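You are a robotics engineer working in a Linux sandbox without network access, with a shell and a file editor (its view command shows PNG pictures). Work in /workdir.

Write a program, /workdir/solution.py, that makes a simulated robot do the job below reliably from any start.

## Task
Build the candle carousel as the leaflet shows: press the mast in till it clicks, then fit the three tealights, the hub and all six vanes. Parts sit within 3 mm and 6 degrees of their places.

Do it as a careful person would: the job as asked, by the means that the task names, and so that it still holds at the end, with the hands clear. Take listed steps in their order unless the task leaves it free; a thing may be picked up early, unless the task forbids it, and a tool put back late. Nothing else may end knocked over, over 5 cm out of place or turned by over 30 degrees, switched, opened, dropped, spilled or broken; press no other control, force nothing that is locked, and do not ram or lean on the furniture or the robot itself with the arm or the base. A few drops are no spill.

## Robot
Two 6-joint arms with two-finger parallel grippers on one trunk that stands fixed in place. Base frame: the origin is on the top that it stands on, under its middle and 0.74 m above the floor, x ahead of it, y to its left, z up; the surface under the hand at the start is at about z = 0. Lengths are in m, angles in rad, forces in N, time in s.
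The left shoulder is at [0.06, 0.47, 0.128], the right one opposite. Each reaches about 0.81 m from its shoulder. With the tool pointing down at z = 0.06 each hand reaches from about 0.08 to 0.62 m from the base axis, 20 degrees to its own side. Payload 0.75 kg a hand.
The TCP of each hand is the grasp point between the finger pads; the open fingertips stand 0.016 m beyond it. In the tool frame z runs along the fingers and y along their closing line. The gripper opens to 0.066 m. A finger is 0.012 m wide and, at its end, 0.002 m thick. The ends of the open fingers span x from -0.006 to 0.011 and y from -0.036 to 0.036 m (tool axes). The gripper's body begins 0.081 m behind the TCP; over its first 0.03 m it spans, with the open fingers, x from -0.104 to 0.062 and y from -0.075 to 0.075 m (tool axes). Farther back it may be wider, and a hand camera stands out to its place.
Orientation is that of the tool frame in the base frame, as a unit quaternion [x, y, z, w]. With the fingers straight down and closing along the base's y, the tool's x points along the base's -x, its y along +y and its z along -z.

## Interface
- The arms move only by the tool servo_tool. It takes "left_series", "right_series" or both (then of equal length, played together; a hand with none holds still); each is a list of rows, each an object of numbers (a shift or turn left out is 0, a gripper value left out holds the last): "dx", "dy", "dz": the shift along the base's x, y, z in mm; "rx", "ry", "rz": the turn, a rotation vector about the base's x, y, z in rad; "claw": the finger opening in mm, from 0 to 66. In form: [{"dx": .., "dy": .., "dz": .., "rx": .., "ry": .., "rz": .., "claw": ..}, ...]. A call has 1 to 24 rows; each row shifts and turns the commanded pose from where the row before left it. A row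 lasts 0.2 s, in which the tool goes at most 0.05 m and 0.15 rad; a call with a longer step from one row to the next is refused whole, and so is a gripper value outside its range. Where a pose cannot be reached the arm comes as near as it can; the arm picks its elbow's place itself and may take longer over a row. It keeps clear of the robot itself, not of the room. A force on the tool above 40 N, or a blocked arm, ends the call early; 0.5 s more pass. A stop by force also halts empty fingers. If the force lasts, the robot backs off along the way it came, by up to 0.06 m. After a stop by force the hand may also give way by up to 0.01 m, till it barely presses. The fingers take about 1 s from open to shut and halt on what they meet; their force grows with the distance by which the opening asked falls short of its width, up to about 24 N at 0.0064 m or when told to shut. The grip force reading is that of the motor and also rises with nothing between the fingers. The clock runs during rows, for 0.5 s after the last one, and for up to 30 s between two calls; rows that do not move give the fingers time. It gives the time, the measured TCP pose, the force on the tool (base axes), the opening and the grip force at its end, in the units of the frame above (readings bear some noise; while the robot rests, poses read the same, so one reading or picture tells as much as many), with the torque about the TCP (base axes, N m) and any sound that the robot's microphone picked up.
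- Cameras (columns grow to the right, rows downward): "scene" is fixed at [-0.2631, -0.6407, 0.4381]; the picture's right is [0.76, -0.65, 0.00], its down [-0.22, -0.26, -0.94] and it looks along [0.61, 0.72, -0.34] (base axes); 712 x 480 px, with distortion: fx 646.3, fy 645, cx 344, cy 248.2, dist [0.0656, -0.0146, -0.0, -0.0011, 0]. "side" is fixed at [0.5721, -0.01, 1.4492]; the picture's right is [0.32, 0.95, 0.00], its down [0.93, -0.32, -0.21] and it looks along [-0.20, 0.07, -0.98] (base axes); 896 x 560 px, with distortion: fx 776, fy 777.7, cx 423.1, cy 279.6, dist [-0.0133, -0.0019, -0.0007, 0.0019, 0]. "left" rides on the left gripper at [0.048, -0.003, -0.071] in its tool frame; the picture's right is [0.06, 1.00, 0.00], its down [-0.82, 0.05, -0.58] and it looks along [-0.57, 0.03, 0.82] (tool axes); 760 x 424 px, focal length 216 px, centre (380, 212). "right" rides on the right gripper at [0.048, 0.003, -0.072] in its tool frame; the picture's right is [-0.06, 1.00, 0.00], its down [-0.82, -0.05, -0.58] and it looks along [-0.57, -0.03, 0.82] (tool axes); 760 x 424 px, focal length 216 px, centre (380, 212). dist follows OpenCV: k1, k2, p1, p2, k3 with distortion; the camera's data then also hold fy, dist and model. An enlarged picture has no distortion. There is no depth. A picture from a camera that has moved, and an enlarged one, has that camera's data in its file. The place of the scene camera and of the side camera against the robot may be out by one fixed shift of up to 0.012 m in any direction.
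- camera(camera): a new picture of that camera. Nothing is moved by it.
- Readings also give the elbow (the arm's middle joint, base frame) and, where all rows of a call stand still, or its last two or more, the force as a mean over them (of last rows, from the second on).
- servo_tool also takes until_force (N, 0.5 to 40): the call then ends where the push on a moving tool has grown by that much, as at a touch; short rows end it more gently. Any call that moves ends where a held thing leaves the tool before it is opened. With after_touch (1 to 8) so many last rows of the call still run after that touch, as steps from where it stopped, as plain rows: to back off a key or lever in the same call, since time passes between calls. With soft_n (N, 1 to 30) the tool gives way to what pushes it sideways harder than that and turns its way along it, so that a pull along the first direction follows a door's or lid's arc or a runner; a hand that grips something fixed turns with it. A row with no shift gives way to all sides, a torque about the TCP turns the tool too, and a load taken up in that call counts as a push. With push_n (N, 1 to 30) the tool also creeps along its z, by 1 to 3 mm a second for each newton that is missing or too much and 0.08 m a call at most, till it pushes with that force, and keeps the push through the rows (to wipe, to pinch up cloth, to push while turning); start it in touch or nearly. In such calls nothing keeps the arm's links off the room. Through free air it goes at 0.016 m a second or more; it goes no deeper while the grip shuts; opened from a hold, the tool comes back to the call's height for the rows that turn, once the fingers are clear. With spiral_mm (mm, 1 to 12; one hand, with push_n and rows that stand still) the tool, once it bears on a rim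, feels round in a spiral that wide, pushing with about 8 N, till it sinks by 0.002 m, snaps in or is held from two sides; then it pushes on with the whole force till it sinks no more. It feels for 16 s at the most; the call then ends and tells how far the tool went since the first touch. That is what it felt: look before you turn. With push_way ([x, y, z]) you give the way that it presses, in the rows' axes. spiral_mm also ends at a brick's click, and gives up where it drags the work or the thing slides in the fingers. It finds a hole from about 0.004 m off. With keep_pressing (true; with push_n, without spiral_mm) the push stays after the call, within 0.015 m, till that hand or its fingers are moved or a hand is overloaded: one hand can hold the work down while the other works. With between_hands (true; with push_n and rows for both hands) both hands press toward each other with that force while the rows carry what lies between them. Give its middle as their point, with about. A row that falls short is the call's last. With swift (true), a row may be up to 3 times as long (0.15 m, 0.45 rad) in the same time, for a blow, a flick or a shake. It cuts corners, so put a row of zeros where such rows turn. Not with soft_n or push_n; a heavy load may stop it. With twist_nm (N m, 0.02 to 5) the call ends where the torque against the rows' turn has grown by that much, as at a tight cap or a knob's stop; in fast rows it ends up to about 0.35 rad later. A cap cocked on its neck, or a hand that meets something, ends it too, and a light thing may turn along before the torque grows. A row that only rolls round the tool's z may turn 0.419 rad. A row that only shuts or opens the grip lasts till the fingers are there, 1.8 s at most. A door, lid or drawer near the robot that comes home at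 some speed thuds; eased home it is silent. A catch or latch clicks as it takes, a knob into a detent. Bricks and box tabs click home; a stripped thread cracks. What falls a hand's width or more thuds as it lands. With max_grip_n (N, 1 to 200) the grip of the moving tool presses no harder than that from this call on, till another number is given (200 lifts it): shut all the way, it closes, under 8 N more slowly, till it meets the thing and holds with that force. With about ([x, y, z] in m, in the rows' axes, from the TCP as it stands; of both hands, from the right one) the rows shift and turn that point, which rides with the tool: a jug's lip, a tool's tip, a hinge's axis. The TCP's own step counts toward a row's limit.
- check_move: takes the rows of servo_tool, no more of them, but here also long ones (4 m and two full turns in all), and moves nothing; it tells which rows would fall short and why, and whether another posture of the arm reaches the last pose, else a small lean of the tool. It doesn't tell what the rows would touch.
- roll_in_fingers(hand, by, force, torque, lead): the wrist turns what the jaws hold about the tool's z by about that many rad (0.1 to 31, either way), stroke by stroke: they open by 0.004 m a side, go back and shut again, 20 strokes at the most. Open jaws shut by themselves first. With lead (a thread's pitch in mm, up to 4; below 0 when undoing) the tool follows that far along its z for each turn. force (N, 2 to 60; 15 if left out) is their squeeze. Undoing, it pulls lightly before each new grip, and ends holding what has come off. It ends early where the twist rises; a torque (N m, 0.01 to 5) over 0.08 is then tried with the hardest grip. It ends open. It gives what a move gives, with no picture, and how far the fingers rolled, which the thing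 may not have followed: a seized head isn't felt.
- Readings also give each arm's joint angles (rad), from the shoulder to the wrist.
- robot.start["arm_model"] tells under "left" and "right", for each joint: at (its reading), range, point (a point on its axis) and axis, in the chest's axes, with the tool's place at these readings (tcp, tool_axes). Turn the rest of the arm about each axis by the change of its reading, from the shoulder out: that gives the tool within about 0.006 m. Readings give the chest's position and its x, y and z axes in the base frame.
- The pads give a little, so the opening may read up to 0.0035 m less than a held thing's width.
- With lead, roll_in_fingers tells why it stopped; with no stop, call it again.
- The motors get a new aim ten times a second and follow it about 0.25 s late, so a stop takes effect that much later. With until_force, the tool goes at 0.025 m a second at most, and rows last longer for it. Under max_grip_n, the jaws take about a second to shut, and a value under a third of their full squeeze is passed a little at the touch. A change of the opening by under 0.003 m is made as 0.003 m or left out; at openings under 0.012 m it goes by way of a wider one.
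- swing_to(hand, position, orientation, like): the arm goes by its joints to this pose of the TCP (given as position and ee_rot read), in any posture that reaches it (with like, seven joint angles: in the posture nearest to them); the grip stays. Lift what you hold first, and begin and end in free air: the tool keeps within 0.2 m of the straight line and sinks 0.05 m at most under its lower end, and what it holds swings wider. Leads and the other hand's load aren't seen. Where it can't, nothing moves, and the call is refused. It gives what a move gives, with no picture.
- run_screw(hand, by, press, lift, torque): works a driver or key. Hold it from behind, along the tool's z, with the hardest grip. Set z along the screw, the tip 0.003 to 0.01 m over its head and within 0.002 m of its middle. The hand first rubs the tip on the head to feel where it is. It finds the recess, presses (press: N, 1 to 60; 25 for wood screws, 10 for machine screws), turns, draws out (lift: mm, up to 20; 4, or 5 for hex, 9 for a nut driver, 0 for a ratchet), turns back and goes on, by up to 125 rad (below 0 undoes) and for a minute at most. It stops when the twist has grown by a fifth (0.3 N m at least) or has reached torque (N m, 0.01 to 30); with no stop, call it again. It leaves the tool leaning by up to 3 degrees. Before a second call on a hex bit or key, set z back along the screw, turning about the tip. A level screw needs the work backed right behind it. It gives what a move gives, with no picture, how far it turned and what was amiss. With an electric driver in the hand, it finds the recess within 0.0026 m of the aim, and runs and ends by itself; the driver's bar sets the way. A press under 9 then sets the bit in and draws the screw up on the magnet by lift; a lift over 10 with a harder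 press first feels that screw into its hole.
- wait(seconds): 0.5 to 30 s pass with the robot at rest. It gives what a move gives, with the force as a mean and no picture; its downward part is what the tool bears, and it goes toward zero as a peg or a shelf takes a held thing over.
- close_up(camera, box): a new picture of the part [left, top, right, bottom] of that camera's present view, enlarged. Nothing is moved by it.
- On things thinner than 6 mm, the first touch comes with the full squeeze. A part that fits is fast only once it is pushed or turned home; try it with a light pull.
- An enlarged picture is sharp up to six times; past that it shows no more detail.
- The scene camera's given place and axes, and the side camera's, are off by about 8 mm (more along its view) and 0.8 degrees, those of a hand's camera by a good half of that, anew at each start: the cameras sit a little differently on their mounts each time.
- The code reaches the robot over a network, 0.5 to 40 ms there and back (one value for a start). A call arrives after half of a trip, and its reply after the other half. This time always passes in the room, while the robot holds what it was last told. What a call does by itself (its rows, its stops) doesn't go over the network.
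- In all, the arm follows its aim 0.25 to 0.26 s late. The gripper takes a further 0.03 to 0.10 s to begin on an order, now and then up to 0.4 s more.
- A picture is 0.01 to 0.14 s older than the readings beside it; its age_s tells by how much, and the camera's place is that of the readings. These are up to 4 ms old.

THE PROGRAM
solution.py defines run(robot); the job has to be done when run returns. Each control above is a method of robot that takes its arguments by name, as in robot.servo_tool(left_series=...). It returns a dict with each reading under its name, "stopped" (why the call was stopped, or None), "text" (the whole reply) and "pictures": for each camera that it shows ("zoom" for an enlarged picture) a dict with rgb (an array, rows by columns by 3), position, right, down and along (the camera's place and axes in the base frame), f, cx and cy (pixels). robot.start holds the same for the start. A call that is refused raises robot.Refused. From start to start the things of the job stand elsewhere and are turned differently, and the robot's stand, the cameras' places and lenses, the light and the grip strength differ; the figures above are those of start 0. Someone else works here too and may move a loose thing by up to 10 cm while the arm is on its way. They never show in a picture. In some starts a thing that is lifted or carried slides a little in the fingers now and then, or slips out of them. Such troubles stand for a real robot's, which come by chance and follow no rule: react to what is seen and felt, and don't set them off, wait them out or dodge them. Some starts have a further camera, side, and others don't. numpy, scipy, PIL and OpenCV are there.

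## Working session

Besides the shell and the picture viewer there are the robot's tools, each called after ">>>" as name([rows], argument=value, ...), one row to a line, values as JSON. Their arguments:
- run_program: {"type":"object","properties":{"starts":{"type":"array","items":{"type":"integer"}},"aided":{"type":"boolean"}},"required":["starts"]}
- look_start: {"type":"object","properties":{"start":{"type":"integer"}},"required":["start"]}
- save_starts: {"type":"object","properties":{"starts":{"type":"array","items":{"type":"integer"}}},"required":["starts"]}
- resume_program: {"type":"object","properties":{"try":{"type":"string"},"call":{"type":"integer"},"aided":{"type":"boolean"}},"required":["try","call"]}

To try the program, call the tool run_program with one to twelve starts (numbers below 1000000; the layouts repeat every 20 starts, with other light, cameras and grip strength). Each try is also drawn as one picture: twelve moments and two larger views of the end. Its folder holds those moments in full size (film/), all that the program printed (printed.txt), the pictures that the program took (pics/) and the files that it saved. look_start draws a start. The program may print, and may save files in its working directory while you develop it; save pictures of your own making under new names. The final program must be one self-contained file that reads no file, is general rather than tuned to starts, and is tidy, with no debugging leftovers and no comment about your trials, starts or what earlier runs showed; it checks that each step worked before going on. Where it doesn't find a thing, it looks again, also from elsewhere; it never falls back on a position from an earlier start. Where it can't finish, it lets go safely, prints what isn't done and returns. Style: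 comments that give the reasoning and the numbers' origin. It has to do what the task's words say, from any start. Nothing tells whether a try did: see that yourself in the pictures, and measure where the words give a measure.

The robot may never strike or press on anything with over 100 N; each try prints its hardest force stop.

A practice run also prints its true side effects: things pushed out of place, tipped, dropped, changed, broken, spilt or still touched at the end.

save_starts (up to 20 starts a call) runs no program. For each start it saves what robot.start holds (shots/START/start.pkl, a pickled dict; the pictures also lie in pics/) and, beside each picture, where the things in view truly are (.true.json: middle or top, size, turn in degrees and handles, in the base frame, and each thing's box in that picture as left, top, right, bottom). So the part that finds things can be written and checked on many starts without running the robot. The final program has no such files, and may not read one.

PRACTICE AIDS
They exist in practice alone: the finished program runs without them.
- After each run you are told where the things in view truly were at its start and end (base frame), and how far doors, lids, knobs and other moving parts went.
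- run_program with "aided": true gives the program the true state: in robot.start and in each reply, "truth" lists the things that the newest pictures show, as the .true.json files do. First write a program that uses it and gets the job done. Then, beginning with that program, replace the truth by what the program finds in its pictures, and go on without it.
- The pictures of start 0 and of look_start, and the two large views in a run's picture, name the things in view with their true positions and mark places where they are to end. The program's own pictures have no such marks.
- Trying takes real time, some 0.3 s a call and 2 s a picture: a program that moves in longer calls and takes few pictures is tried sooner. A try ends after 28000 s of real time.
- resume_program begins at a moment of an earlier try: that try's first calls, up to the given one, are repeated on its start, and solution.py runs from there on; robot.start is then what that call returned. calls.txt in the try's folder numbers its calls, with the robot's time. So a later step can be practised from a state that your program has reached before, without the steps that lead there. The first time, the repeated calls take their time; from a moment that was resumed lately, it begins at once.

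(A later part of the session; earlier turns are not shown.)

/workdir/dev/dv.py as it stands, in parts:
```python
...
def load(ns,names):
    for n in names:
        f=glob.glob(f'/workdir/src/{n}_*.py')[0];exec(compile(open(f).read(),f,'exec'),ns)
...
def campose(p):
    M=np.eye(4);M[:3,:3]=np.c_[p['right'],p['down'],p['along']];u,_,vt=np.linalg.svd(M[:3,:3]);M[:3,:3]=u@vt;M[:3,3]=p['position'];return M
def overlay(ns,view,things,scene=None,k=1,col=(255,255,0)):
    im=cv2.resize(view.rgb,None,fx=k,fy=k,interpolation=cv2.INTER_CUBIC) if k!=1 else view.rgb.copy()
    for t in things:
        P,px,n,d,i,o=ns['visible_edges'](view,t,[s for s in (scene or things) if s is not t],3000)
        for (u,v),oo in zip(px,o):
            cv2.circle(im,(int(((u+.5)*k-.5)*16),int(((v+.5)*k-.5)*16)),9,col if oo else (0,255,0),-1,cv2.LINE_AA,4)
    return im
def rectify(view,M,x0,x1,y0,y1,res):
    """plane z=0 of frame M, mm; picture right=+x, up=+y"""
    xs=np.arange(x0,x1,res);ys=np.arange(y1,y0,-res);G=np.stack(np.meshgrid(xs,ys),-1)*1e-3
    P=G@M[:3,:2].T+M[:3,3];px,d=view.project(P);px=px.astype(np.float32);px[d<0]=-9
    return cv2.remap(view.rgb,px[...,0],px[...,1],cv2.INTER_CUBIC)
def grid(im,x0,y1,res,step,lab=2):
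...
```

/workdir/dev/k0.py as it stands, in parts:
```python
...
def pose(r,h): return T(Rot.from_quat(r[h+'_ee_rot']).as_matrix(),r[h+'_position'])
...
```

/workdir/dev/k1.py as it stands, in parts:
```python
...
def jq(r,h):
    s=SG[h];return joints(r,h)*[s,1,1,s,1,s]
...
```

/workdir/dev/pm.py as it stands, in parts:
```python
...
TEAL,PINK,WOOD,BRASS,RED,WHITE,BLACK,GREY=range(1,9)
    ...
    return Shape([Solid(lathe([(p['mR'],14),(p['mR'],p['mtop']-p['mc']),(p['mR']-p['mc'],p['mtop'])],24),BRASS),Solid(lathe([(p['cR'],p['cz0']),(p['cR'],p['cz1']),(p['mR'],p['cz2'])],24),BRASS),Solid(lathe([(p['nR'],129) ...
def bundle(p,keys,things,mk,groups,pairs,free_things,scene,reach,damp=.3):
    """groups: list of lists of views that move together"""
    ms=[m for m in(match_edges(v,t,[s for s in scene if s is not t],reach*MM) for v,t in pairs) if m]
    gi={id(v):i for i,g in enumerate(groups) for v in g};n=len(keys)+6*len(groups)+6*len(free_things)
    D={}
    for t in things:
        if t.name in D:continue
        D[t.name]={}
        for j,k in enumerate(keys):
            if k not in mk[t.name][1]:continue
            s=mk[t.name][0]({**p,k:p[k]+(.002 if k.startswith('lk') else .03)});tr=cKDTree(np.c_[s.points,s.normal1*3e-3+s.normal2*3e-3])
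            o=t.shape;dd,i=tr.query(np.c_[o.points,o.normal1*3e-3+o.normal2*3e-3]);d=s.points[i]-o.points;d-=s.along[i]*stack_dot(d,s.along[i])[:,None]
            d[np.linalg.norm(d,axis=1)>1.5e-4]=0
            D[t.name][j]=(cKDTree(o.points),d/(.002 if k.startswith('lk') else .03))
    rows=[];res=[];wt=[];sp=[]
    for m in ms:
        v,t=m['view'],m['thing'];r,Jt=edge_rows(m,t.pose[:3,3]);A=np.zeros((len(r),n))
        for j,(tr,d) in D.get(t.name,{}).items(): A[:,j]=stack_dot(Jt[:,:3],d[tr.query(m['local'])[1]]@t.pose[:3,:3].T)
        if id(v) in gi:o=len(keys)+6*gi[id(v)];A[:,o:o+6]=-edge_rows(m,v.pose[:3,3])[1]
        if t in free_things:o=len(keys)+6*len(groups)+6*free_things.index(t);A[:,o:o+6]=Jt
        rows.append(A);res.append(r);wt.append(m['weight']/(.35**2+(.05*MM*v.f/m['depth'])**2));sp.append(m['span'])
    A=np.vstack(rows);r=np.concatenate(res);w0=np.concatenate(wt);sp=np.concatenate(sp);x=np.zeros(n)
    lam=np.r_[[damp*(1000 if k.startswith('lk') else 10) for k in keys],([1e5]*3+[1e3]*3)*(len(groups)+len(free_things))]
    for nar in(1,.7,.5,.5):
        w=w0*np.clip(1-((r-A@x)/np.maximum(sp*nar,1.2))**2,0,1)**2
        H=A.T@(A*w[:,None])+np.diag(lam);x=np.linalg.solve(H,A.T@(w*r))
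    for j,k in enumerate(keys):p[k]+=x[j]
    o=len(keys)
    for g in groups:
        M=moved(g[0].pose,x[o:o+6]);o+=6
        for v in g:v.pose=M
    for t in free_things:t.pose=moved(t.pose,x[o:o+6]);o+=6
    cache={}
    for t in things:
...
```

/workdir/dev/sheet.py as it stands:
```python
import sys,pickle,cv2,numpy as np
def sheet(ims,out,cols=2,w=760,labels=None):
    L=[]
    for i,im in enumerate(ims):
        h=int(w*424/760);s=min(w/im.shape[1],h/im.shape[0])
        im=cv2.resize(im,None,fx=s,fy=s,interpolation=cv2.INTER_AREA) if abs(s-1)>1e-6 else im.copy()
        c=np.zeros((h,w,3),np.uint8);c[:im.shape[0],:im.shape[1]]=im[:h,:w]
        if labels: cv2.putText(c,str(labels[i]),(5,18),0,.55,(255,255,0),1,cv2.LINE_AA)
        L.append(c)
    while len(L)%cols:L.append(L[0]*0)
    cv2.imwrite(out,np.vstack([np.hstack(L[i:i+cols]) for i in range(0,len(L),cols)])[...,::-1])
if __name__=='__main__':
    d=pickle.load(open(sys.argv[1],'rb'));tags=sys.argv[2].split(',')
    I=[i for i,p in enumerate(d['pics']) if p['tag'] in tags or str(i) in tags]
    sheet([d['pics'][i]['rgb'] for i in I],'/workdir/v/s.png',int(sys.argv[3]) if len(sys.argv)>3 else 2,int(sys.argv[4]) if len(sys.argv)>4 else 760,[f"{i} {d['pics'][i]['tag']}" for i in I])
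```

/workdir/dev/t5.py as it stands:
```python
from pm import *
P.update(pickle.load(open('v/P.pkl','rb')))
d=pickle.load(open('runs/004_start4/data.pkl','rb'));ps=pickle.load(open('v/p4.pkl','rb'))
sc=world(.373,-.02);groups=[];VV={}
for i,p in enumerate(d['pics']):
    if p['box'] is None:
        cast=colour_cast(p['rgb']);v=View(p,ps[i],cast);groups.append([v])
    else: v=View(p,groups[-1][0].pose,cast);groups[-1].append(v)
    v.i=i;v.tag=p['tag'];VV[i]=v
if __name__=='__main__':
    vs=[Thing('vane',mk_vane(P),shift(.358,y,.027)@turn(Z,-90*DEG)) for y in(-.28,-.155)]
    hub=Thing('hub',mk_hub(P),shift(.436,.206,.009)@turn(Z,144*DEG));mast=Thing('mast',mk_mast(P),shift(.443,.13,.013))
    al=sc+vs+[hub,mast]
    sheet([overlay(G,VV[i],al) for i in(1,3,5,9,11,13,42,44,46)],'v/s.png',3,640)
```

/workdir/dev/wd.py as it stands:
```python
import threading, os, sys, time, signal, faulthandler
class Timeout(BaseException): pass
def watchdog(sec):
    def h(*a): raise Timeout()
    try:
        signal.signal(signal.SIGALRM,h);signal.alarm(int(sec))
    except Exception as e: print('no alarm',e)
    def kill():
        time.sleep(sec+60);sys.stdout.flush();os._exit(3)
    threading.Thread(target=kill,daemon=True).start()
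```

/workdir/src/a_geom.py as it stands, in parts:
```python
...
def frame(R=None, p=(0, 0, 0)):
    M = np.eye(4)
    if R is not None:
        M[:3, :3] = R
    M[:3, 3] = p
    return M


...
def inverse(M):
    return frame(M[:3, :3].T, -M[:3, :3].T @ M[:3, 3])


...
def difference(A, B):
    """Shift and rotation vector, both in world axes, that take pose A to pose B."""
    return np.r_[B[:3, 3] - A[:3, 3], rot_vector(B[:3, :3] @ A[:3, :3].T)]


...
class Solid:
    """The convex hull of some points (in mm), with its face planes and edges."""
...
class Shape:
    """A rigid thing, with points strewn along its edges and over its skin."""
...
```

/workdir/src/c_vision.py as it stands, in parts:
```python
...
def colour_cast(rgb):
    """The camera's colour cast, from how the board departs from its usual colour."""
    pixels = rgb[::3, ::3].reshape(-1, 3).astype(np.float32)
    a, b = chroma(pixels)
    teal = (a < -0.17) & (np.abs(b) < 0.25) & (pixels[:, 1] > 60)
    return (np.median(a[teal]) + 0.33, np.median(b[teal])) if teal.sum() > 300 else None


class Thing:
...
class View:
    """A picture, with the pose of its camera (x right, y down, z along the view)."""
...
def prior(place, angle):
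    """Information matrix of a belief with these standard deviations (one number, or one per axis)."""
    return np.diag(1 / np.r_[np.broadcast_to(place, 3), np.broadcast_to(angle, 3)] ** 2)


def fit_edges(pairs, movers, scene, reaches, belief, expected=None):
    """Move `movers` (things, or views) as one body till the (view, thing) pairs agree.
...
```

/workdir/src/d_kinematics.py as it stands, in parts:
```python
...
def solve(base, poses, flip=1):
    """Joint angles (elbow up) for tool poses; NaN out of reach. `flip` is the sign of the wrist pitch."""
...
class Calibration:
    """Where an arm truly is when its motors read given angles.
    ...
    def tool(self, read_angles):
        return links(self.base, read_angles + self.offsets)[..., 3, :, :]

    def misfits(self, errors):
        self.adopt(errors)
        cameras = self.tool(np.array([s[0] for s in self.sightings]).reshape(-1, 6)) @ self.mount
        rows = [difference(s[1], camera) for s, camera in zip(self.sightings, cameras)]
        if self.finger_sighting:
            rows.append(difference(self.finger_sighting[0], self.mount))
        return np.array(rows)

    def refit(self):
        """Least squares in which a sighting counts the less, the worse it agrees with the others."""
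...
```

```bash
cd /workdir; cat > dev/t10.py <<'EOF'
from pm import *
import k1
load(globals(),'d')
MOUNT={'right':frame(rot(np.array([-26.87,-28.55,90.21])*DEG),[.0476,.003,-.0713]),'left':frame(rot(np.array([-28.11,-26.47,83.61])*DEG),[.0476,-.0033,-.0716])}
d=pickle.load(open('runs/006_start3/data.pkl','rb'));cal=pickle.load(open('v/cal6.pkl','rb'))
for h in SIDE:
    ps=[p for p in d['pics'] if p['cam']==h and p['tag'] in('cal','own')]
    for mode in('tcp','cam','avg','joints'):
        c=Calibration(h,MOUNT[h])
        for p,s in zip(ps,cal[h][1]):
            qa=solve(c.nominal_base,k1.pose(p['read'],h));qb=solve(c.nominal_base,campose(p)@inverse(MOUNT[h]))
            q={'tcp':qa,'cam':qb,'avg':(qa+qb)/2,'joints':k1.jq(p['read'],h)}[mode]
            c.sightings.append((q,s[1],s[2]))
        c.refit();c.refit();m=c.misfits(c.errors)
        print(h,mode,np.median(c.disagreement).round(2),c.disagreement.mean().round(2),np.sqrt((m**2).mean(0))*1e3)
for p in d['pics'][16:]:
    if p['cam']=='left':print(p['tag'],np.array(p['position'])*1e3,np.array(p['read']['left_position'])*1e3,p['read']['left_ee_rot'],p['read']['left_joint angles'])
EOF
python3 dev/t10.py
```

```text
left tcp 0.72 0.72 [0.377 0.687 0.369 1.822 1.483 1.188]
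left cam 0.5 0.56 [0.376 0.679 0.324 1.386 1.07  0.928]
left avg 0.59 0.6 [0.371 0.681 0.342 1.588 1.249 1.027]
left joints 0.43 0.75 [0.279 0.633 0.27  1.626 1.244 0.671]
right tcp 0.41 0.76 [0.475 0.369 0.473 1.917 2.009 0.909]
right cam 0.37 0.7 [0.484 0.394 0.486 1.929 2.105 0.604]
right avg 0.34 0.68 [0.475 0.374 0.47  1.891 2.027 0.653]
right joints 0.74 1.0 [0.472 0.414 0.534 1.744 2.281 1.263]
g [258.6 172.8 171.6] [260.7  91.2 195. ] [0.572, 0.569, -0.422, 0.413] [0.747, -0.082, 0.0, 2.281, 1.752, 0.803, -2.147]
gz [258.6 172.8 171.6] [260.7  91.2 195. ] [0.572, 0.569, -0.422, 0.413] [0.747, -0.082, 0.0, 2.281, 1.752, 0.803, -2.147]
g [258.4 172.9 171.1] [260.4  91.2 194.6] [0.572, 0.57, -0.422, 0.412] [0.749, -0.082, 0.0, 2.283, 1.752, 0.803, -2.147]
gz [258.4 172.9 171.1] [260.4  91.2 194.6] [0.572, 0.57, -0.422, 0.412] [0.749, -0.082, 0.0, 2.283, 1.752, 0.803, -2.147]
g [258.2 172.9 170.9] [260.3  91.3 194.1] [0.572, 0.569, -0.422, 0.412] [0.749, -0.082, 0.0, 2.283, 1.752, 0.803, -2.147]
gz [258.2 172.9 170.9] [260.3  91.3 194.1] [0.572, 0.569, -0.422, 0.412] [0.749, -0.082, 0.0, 2.283, 1.752, 0.803, -2.147]
g [258.  173.  170.5] [260.1  91.3 193.4] [0.572, 0.57, -0.422, 0.412] [0.749, -0.08, 0.0, 2.285, 1.752, 0.801, -2.147]
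gz [258.  173.  170.5] [260.1  91.3 193.4] [0.572, 0.57, -0.422, 0.412] [0.749, -0.08, 0.0, 2.285, 1.752, 0.801, -2.147]
g [257.9 173.  169.4] [260.3  91.5 192.5] [0.572, 0.571, -0.422, 0.411] [0.749, -0.08, 0.0, 2.286, 1.752, 0.801, -2.147]
gz [257.9 173.  169.4] [260.3  91.5 192.5] [0.572, 0.571, -0.422, 0.411] [0.749, -0.08, 0.0, 2.286, 1.752, 0.801, -2.147]
g [257.8 173.  169.2] [260.2  91.5 192.2] [0.572, 0.571, -0.422, 0.41] [0.749, -0.08, 0.0, 2.286, 1.754, 0.801, -2.147]
gz [257.8 173.  169.2] [260.2  91.5 192.2] [0.572, 0.571, -0.422, 0.41] [0.749, -0.08, 0.0, 2.286, 1.754, 0.801, -2.147]
g [257.8 173.1 169. ] [260.1  91.5 191.9] [0.572, 0.572, -0.422, 0.41] [0.749, -0.08, 0.0, 2.286, 1.754, 0.801, -2.147]
gz [257.8 173.1 169. ] [260.1  91.5 191.9] [0.572, 0.572, -0.422, 0.41] [0.749, -0.08, 0.0, 2.286, 1.754, 0.801, -2.147]
g [257.5 173.3 168.7] [260.   91.5 191.6] [0.572, 0.572, -0.422, 0.41] [0.749, -0.079, 0.0, 2.286, 1.754, 0.799, -2.147]
gz [257.5 173.3 168.7] [260.   91.5 191.6] [0.572, 0.572, -0.422, 0.41] [0.749, -0.079, 0.0, 2.286, 1.754, 0.799, -2.147]
g [257.4 173.3 168.4] [259.9  91.4 191.4] [0.572, 0.572, -0.422, 0.41] [0.749, -0.079, 0.0, 2.288, 1.754, 0.799, -2.147]
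gz [257.4 173.3 168.4] [259.9  91.4 191.4] [0.572, 0.572, -0.422, 0.41] [0.749, -0.079, 0.0, 2.288, 1.754, 0.799, -2.147]
g [257.4 173.3 168.3] [259.9  91.4 191.3] [0.572, 0.572, -0.422, 0.41] [0.75, -0.079, 0.0, 2.288, 1.754, 0.799, -2.147]
gz [257.4 173.3 168.3] [259.9  91.4 191.3] [0.572, 0.572, -0.422, 0.41] [0.75, -0.079, 0.0, 2.288, 1.754, 0.799, -2.147]
g [257.3 173.3 168.2] [259.9  91.4 191.1] [0.572, 0.573, -0.421, 0.409] [0.75, -0.079, 0.0, 2.288, 1.754, 0.799, -2.147]
gz [257.3 173.3 168.2] [259.9  91.4 191.1] [0.572, 0.573, -0.421, 0.409] [0.75, -0.079, 0.0, 2.288, 1.754, 0.799, -2.147]
```

```bash
cd /workdir; cat > dev/t11.py <<'EOF'
from pm import *
import k1
load(globals(),'d')
MOUNT={'right':frame(rot(np.array([-26.87,-28.55,90.21])*DEG),[.0476,.003,-.0713]),'left':frame(rot(np.array([-28.11,-26.47,83.61])*DEG),[.0476,-.0033,-.0716])}
d=pickle.load(open('runs/006_start3/data.pkl','rb'));cal=pickle.load(open('v/cal6.pkl','rb'))
C={}
for h in SIDE:
    ps=[p for p in d['pics'] if p['cam']==h and p['tag'] in('cal','own')]
    c=C[h]=Calibration(h,MOUNT[h])
    for p,s in zip(ps,cal[h][1]): c.sightings.append((solve(c.nominal_base,campose(p)@inverse(MOUNT[h])),s[1],s[2]))
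    c.refit();c.refit()
def truecam(p):
    c=C[p['cam']];return c.tool(solve(c.nominal_base,campose(p)@inverse(MOUNT[p['cam']])))@c.mount
def toolview(i):
    """view i (left camera) in the right tool's frame"""
    k=16+(i-16)//3*3+2;Tl=truecam(d['pics'][k])@inverse(C['right'].mount)
    return View(d['pics'][i],inverse(Tl)@truecam(d['pics'][i]),(0,0))
if __name__=='__main__':
    ims=[]
    for i,M in((38,frame(np.c_[X,Z,-Y],[0,.005,0])),(35,frame(np.c_[Y,Z,X],[0,0,0]))):
        v=toolview(i);print(i,v.pose[:3,3],d['pics'][i]['read']['right_opening'])
        im=rectify(v,M,-45,45,-95,25,.125);im=(255*(im/255.)**.55).astype(np.uint8);ims.append(grid(im,-45,25,.125,5))
    cv2.imwrite('v/a.png',np.hstack(ims)[...,::-1])
    ims=[]
    for i,M in((37,frame(np.c_[X,Z,-Y],[0,0,0])),(22,frame(np.c_[Y,Z,X],[0,0,0])),(31,frame(np.c_[Y,Z,X],[0,0,0]))):
        v=toolview(i);print(i,v.pose[:3,3])
        im=rectify(v,M,-140,140,-260,30,.5);im=(255*(im/255.)**.55).astype(np.uint8);ims.append(grid(im,-140,30,.5,20))
    cv2.imwrite('v/b.png',np.hstack(ims)[...,::-1])
    print([(p['read']['right_opening']) for p in d['pics'][16::3]])
EOF
python3 dev/t11.py
```

```text
38 [-0.017  0.253  0.004] 0.0092
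35 [0.255 0.016 0.006] 0.0092
37 [-0.017  0.253  0.004]
22 [-0.254 -0.017  0.01 ]
31 [0.255 0.016 0.005]
[0.0659, 0.0659, 0.0659, 0.0659, 0.0659, 0.0659, 0.0092, 0.0092, 0.0659, 0.0659, 0.0]
```

View /workdir/v/a.png

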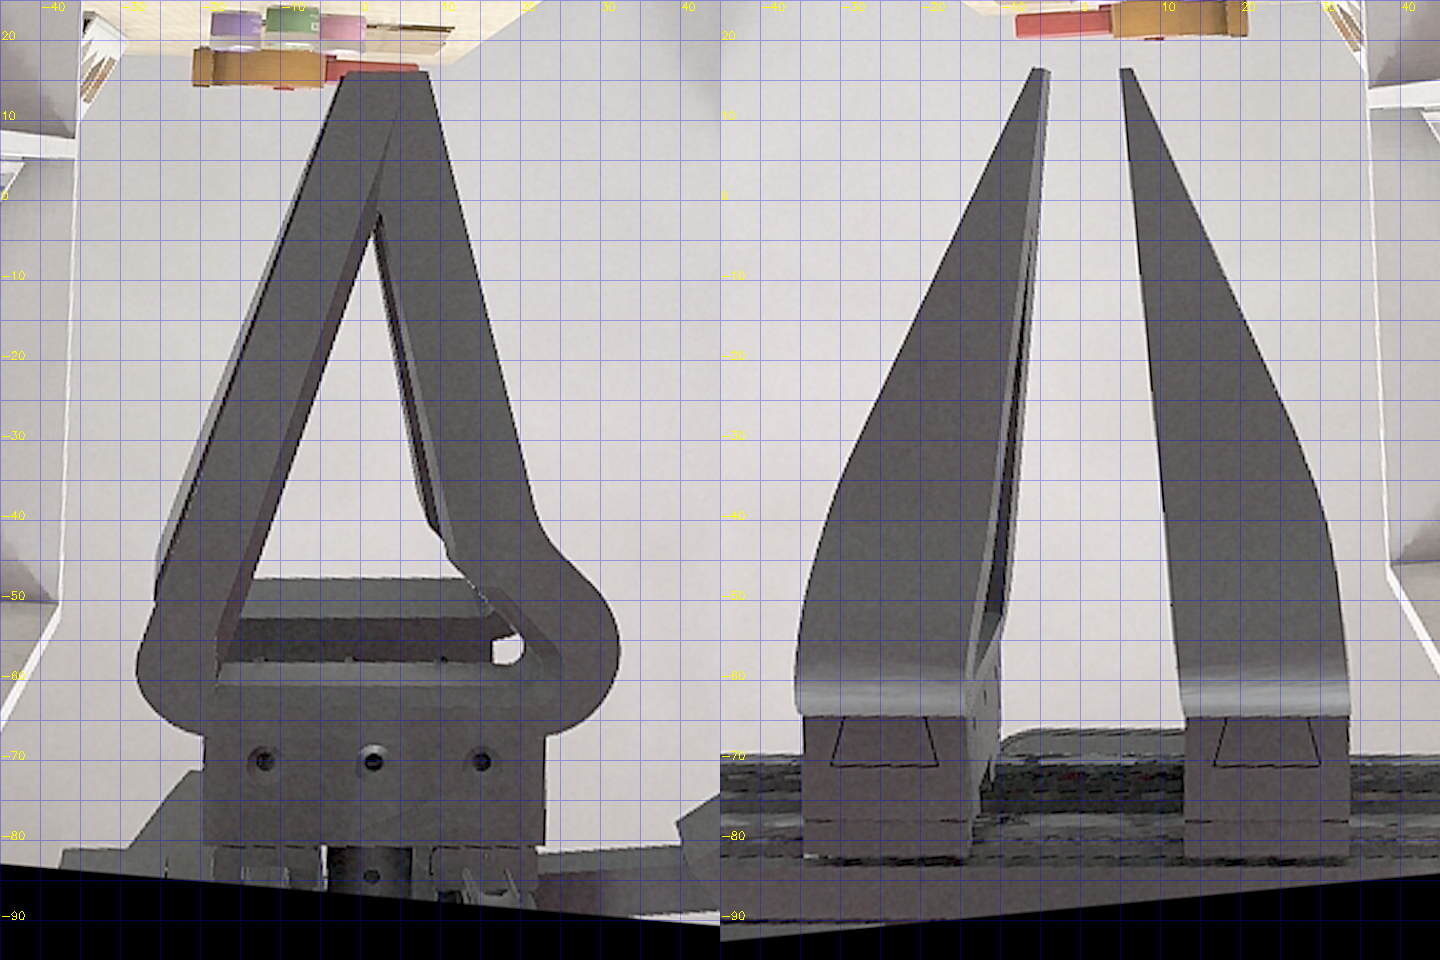

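View /workdir/v/b.png

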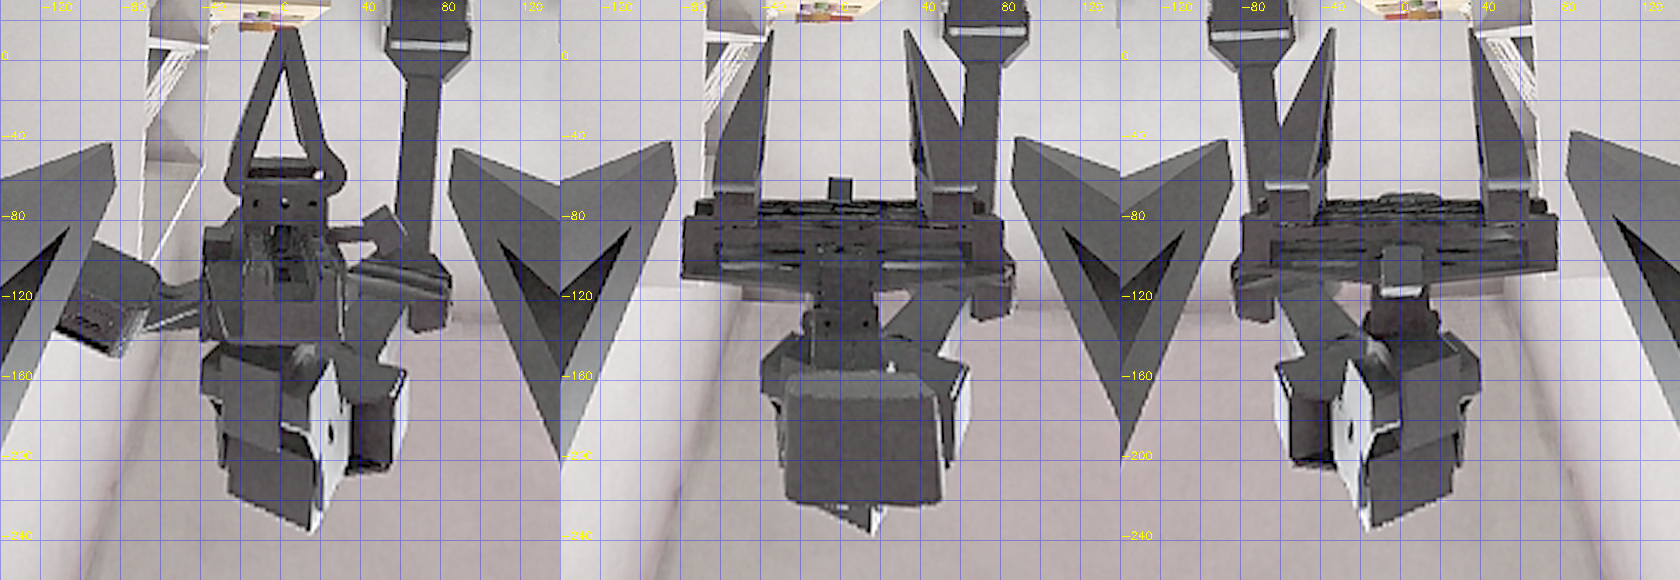

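```bash
cd /workdir; cat > dev/t12.py <<'EOF'
from t11 import *
import pm
F=dict(tz=16,xa=8.2,xb=-2.2,sa=.22,sb=.33,si=.1,t0=1.4,so=.41,wa=10.5,wb=10.,y0=0.)
def finger(p,sg):
    def yin(z): return p['y0']+(p['tz']-z)*p['si']
    def yout(z): return p['y0']+p['t0']+(p['tz']-z)*p['so']
    def xa(z): return p['xa']+(p['tz']-z)*p['sa']
    def xb(z): return p['xb']-(p['tz']-z)*p['sb']
    def ext(pts): return [[x,sg*y,z] for x,z in pts for y in(yin(z),yout(z))]
    t=p['tz'];e=-32;m=5
    return [Solid(ext([(xa(t),t),(xb(t),t),(xa(m),m),(xb(m),m)]),BLACK),
      Solid(ext([(xa(m+1),m+1),(xa(m+1)-p['wa'],m+1),(xa(e),e),(xa(e)-p['wa'],e)]),BLACK),
      Solid(ext([(xb(m+1),m+1),(xb(m+1)+p['wb'],m+1),(xb(e),e),(xb(e)+p['wb'],e)]),BLACK)]
def mk_hand(p,op):
    S=[]
    for sg in(1,-1):
        for s in finger(p,sg):
            s2=Solid(s.corners/MM+[0,sg*op/2,0],BLACK)
            s2.edges=[e[:4]+(False,)+e[5:] for e in s2.edges if not(abs(e[0][2]-e[1][2])<1e-6 and e[0][2]<.01)]
            S.append(s2)
    return Shape(S,1.)
if __name__=='__main__':
    KF=list(F);things=[];pairs=[];groups=[];mk={}
    for i in range(17,48,3):
        op=d['pics'][i]['read']['right_opening']*1e3
        nm=f'h{op}';mk[nm]=(lambda p,op=op:mk_hand(p,op),KF)
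        t=Thing(nm,mk_hand(F,op),np.eye(4));things.append(t)
        v=toolview(i);pairs.append((v,t));groups.append([v])
    own=[];
    for i in (18,21,24,30,33,36,39,42,48):
        op=d['pics'][i]['read']['right_opening']*1e3
        t=Thing(f'h{op}',mk_hand(F,op),np.eye(4));things.append(t)
        v=View(d['pics'][i],C['right'].mount.copy(),colour_cast(d['pics'][i]['rgb']));pairs.append((v,t));own.append(v)
    groups.append(own);P0=[g[0].pose.copy() for g in groups]
    for g in groups:
        r=fit_edges([pr for pr in pairs if pr[0] in g],g,[],(3,2),prior(.001,.005) if len(g)==1 else prior(.003,.02))
    for reach in(2,2,1.5,1,1,.7,.7,.5):
        s=bundle(F,KF,things,mk,groups,pairs,[],[],reach)
    print(' '.join(f'{k}={F[k]:.3f}({e:.3f})' for k,e in zip(KF,s)))
    for g,M in zip(groups,P0):print(difference(inverse(M),inverse(M))[:0],difference(np.eye(4),M@inverse(g[0].pose))*1e3)
    sheet([overlay(G,pairs[k][0],[pairs[k][1]]) for k in(0,2,6,9,11,12,15,19)],'v/a.png',2,760)
    pickle.dump(F,open('v/F.pkl','wb'))
EOF
sed -i "s/(.002 if k.startswith('lk') else .03)/(.002 if k.startswith('lk') else .0005 if k in('sa','sb','si','so') else .03)/g" dev/pm.py; python3 dev/t12.py
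```

```text
tz=16.238(1.229) xa=7.167(0.935) xb=-2.738(0.935) sa=0.192(0.004) sb=0.382(0.004) si=0.107(0.001) t0=1.561(0.041) so=0.448(0.001) wa=9.824(0.041) wb=7.407(0.063) y0=-0.112(0.028)
[] [ -3.019  53.194  -3.114 -54.698 -29.149  37.001]
[] [ 0.199  1.169 -0.459  0.404 -4.217 -2.229]
[] [ -0.116  -0.18   -0.664   1.433 -12.408   4.372]
[] [ 2.43   1.2   -0.334  0.759 -3.205 10.405]
[] [ 0.252 -0.597  0.012  1.34  -5.865  9.176]
[] [ 2.35   0.689 -0.103 -0.849 -7.378  6.328]
[] [  0.416   0.633  -0.146   2.082 -24.761   5.393]
[] [ -3.271  57.987  -5.558 -69.493 -31.553  42.647]
[] [ 1.187  0.073  0.291  2.766 -5.396  8.86 ]
[] [ 0.832  0.914  0.805 -1.082 -4.956 -2.93 ]
[] [-43.059  -4.547  45.369  -2.085  -6.815 -18.236]
[] [ 1.938  0.149 -1.767 -1.171 -7.73   1.476]
```

View /workdir/v/a.png

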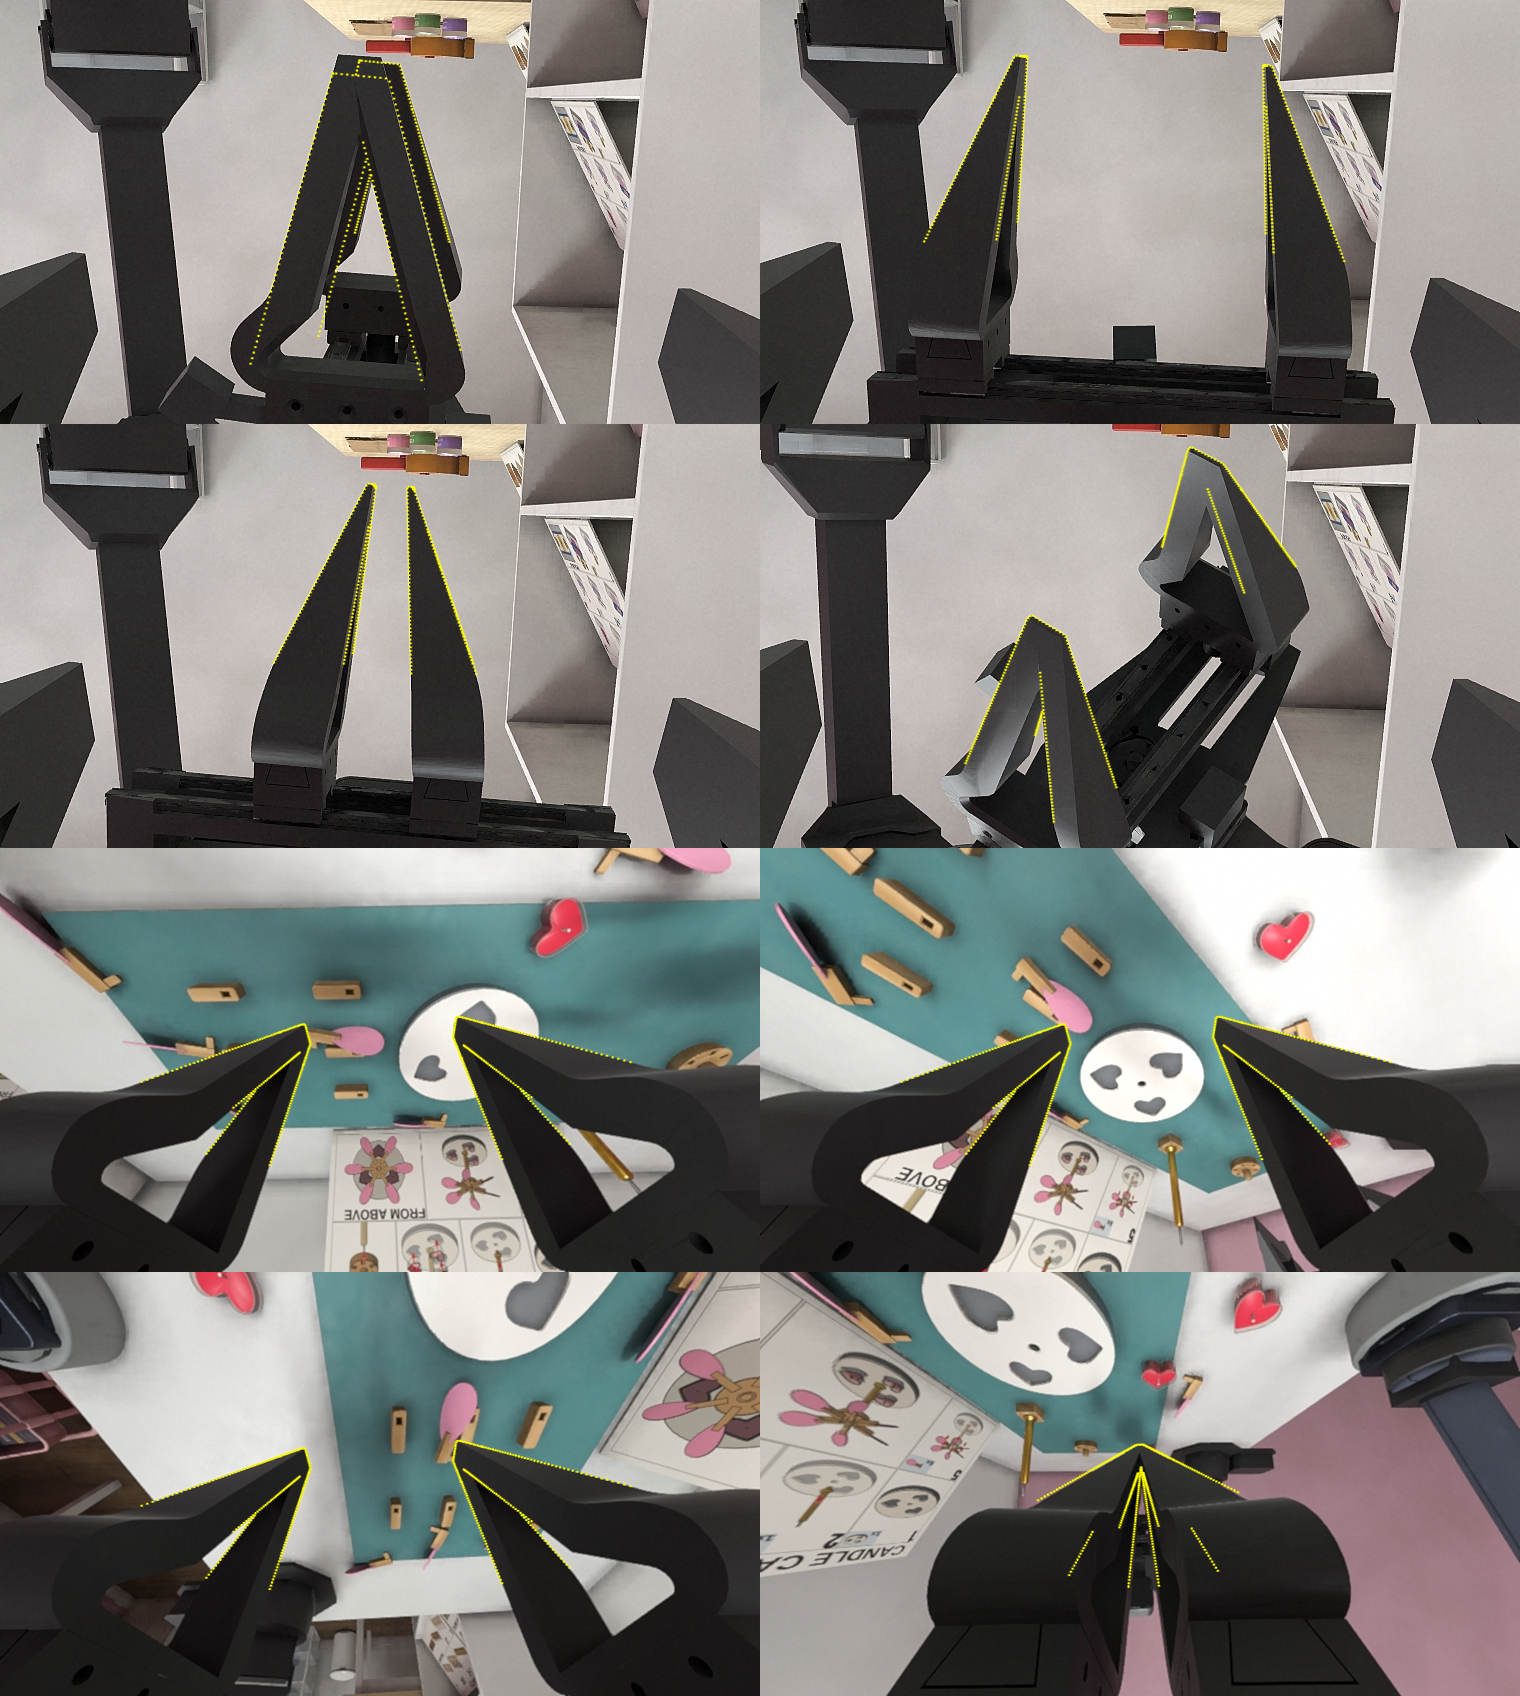

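```bash
cd /workdir; python3 - <<'EOF'
s=open('dev/pm.py').read()
s=s.replace("scene,reach,damp=.3):","scene,reach,damp=.3,anchors=None):")
s=s.replace("        H=A.T@(A*w[:,None])+np.diag(lam);x=np.linalg.solve(H,A.T@(w*r))",
"""        H=A.T@(A*w[:,None])+np.diag(lam);g_=A.T@(w*r)
        for i,(M0,I) in enumerate(anchors or()):
            o=len(keys)+6*i;H[o:o+6,o:o+6]+=I;g_[o:o+6]+=I@difference(groups[i][0].pose,M0)
        x=np.linalg.solve(H,g_)""")
s=s.replace("[damp*(1000 if k.startswith('lk') else 10) for k in keys]","[damp*(1000 if k.startswith('lk') or k in('sa','sb','si','so') else 10) for k in keys]")
open('dev/pm.py','w').write(s)
s=open('dev/t12.py').read()
s=s.replace("[],[],reach)","[],[],reach,anchors=[(M,prior(.0006,.002)*60) for M in P0[:-1]]+[(P0[-1],prior([.0003,.001,.0004],[.001,.001,.02])*60)])")
s=s.replace("for reach in(2,2,1.5,1,1,.7,.7,.5):","for reach in(2,2,2,1.5,1.5,1,1,.7,.7,.5):")
s=s.replace("sb=.33","sb=.38").replace("sa=.22","sa=.2").replace("so=.41","so=.44").replace("wb=10.","wb=8.")
s=s.replace("r=fit_edges([pr for pr in pairs if pr[0] in g],g,[],(3,2),prior(.001,.005) if len(g)==1 else prior(.003,.02))","pass")
s=s.replace("print(difference(inverse(M),inverse(M))[:0],","print(")
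open('dev/t12.py','w').write(s)
EOF
python3 dev/t12.py
```

```text
tz=15.669(0.072) xa=8.481(0.071) xb=-1.368(0.076) sa=0.199(0.001) sb=0.377(0.001) si=0.108(0.001) t0=1.597(0.037) so=0.448(0.001) wa=9.892(0.034) wb=7.443(0.055) y0=0.050(0.020)
[-0.091  0.046  0.281 -0.585  0.092 -0.701]
[-0.128  0.241  0.173 -0.103 -0.196 -0.242]
[ 0.039 -0.03  -0.117  0.068  0.1    0.086]
[-0.149  0.022  0.112  0.582  0.166  0.628]
[-0.234  0.436  0.456 -0.571  0.431 -0.184]
[-0.11   0.584  0.518  0.091  0.816 -0.759]
[-0.091  0.672 -0.138 -0.035 -0.34  -1.225]
[-0.284  0.033  0.526 -0.923  0.278 -0.669]
[ 0.103  0.134  0.314  0.18  -0.497  0.421]
[ 0.073  0.04   0.291 -0.321 -0.266 -0.409]
[-0.905  0.016 -0.797 -0.041  2.036  0.101]
[ 0.211  0.134 -0.455 -0.152 -0.169  1.981]
```

View /workdir/v/a.png

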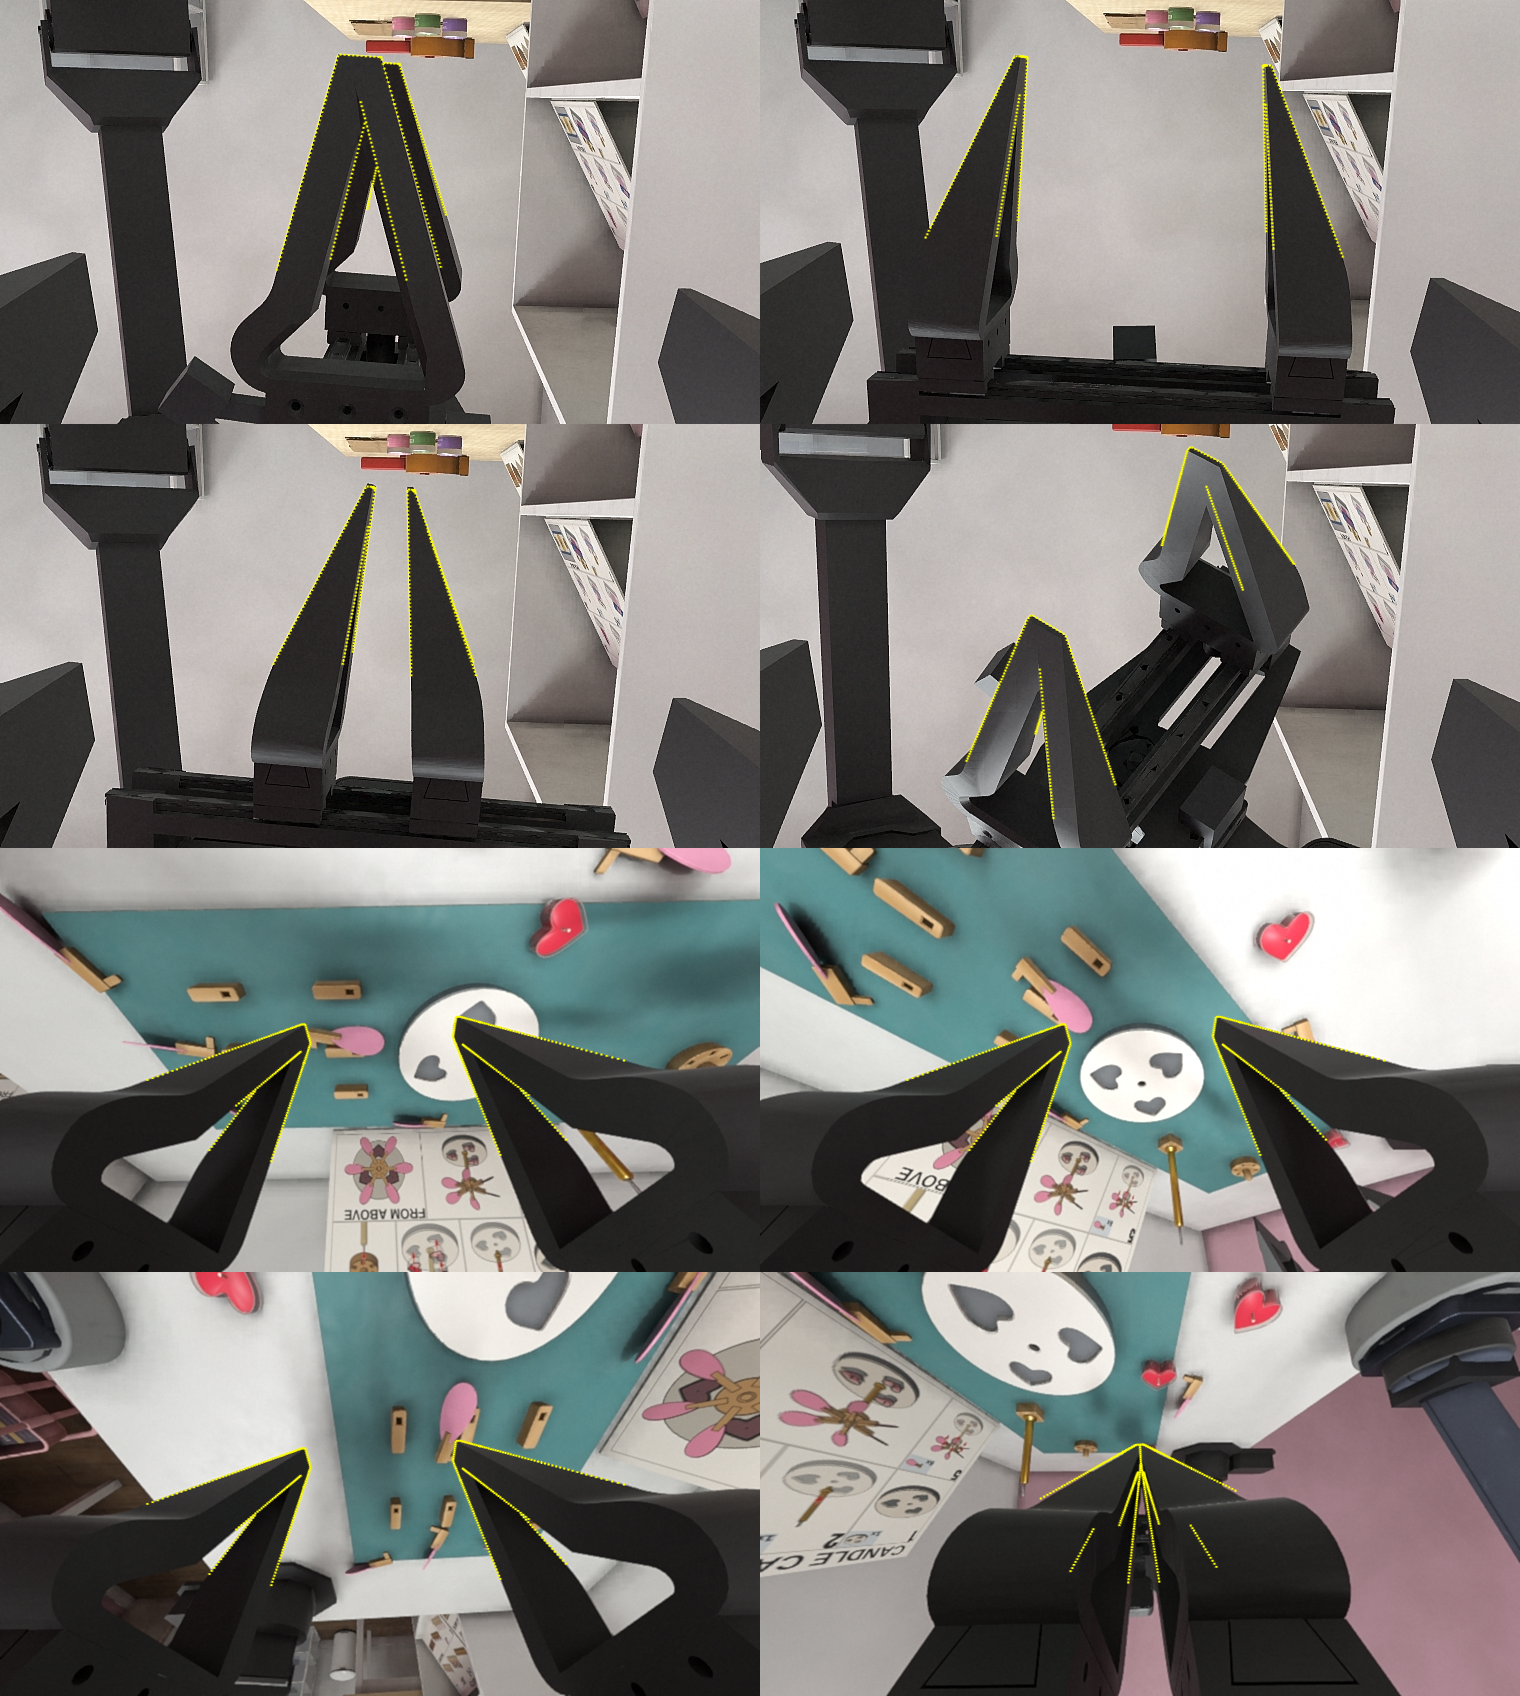

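```bash
cd /workdir; python3 -c "
import pickle
d=pickle.load(open('runs/004_start4/data.pkl','rb'))
print([(i,p['tag'],p['cam']) for i,p in enumerate(d['pics'])])
p=pickle.load(open('v/p4b.pkl','rb'));print(type(p),[ (k if not hasattr(k,'shape') else k.shape) for k in p])"; python3 dev/sheet.py runs/004_start4/data.pkl 32,33,34,35 2 760; grep -n "tea" runs/004_start4/solution.py | head; tail -30 dev/t6.py
```

```text
[(0, 'vane_full', 'right'), (1, 'vane', 'right'), (2, 'vane_full', 'right'), (3, 'vane', 'right'), (4, 'vane_full', 'right'), (5, 'vane', 'right'), (6, 'vane_full', 'right'), (7, 'vane', 'right'), (8, 'vane_full', 'right'), (9, 'vane', 'right'), (10, 'vane_full', 'right'), (11, 'vane', 'right'), (12, 'vane_full', 'right'), (13, 'vane', 'right'), (14, 'vane_full', 'right'), (15, 'vane', 'right'), (16, 'vside_full', 'right'), (17, 'vside', 'right'), (18, 'vside_full', 'right'), (19, 'vside', 'right'), (20, 'base_full', 'right'), (21, 'base', 'right'), (22, 'hole', 'right'), (23, 'pocket', 'right'), (24, 'base_full', 'right'), (25, 'base', 'right'), (26, 'hole', 'right'), (27, 'pocket', 'right'), (28, 'base_full', 'right'), (29, 'base', 'right'), (30, 'hole', 'right'), (31, 'pocket', 'right'), (32, 'tea_full', 'right'), (33, 'tea', 'right'), (34, 'tea_full', 'right'), (35, 'tea', 'right'), (36, 'leaf_full', 'right'), (37, 'leaf', 'right'), (38, 'leaf', 'right'), (39, 'leaf', 'right'), (40, 'leaf', 'right'), (41, 'hub_full', 'left'), (42, 'hub', 'left'), (43, 'hub_full', 'left'), (44, 'hub', 'left'), (45, 'hub_full', 'left'), (46, 'hub', 'left'), (47, 'mast_full', 'left'), (48, 'mast', 'left'), (49, 'mast', 'left')]
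<class 'dict'> [0, 2, 4, 6, 8, 10, 12, 14, 16, 18, 20, 24, 28, 32, 34, 36, 41, 43, 45, 47]
29:        view('right',[.234,-.03,.02],*a,.028,'tea')
from t5 import *
P.update(vh=14,lz=8,l0=21,ll=65,sw=16,sc=1,sz=25,sr=4,bc=1,hc=1,bz=27,pc=1.2,holec=1.5,lp=4)
sc=world(.373,-.02)
vs=[Thing('vane',mk_vane(P),shift(.358,y,.027)@turn(Z,-90*DEG)) for y in(-.28,-.155)]
hub=Thing('hub',mk_hub(P),shift(.436,.206,.009)@turn(Z,144*DEG));mast=Thing('mast',mk_mast(P),shift(.443,.13,.013))
v3=Thing('vane',mk_vane(P),shift(.281,-.352,.019)@turn(Z,-17*DEG)@turn(X,80*DEG)@shift(-.040,0,-.0025))
al=sc+vs+[hub,mast,v3]
gs=[g for g in groups if g[0].i not in(14,18,34,47)]
views=[v for g in gs for v in g if v.i not in(38,)]
for g in gs:
    if g[0].i==16: fit_edges([(v,t) for v in g for t in sc],g,al,(8,5,3,2),prior(.005,.03))
best=None
for roll in(80,-80):
    v3.pose=shift(.281,-.352,.019)@turn(Z,-17*DEG)@turn(X,roll*DEG)@shift(-.040,0,-.0025)
    r=fit_edges([(VV[i],v3) for i in(0,2,4,8,10,12,16,17)],[v3],al,(6,4,3,2,1),prior(.01,.2));print(roll,r.share)
    if best is None or r.share>best[0]:best=(r.share,v3.pose)
v3.pose=best[1]
keys=KB+KBASE+KV+KH+KM
for reach in(3,2,1.5,1,.8,.6,.6):
    s=bundle(P,keys,al[1:],MK,gs,[(v,t) for v in views for t in al],[hub,v3,sc[2]],al,reach)
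showp(keys,s);print(hub.pose[:3,3]*1e3,sc[2].pose[:3,3]*1e3,v3.pose)
pickle.dump(P,open('v/P2.pkl','wb'));pickle.dump({g[0].i:g[0].pose for g in groups},open('v/p4b.pkl','wb'))
sheet([overlay(G,VV[i],al) for i in(1,3,5,17,11,13,42,44,46,22,26,31)],'v/s.png',3,640)
```

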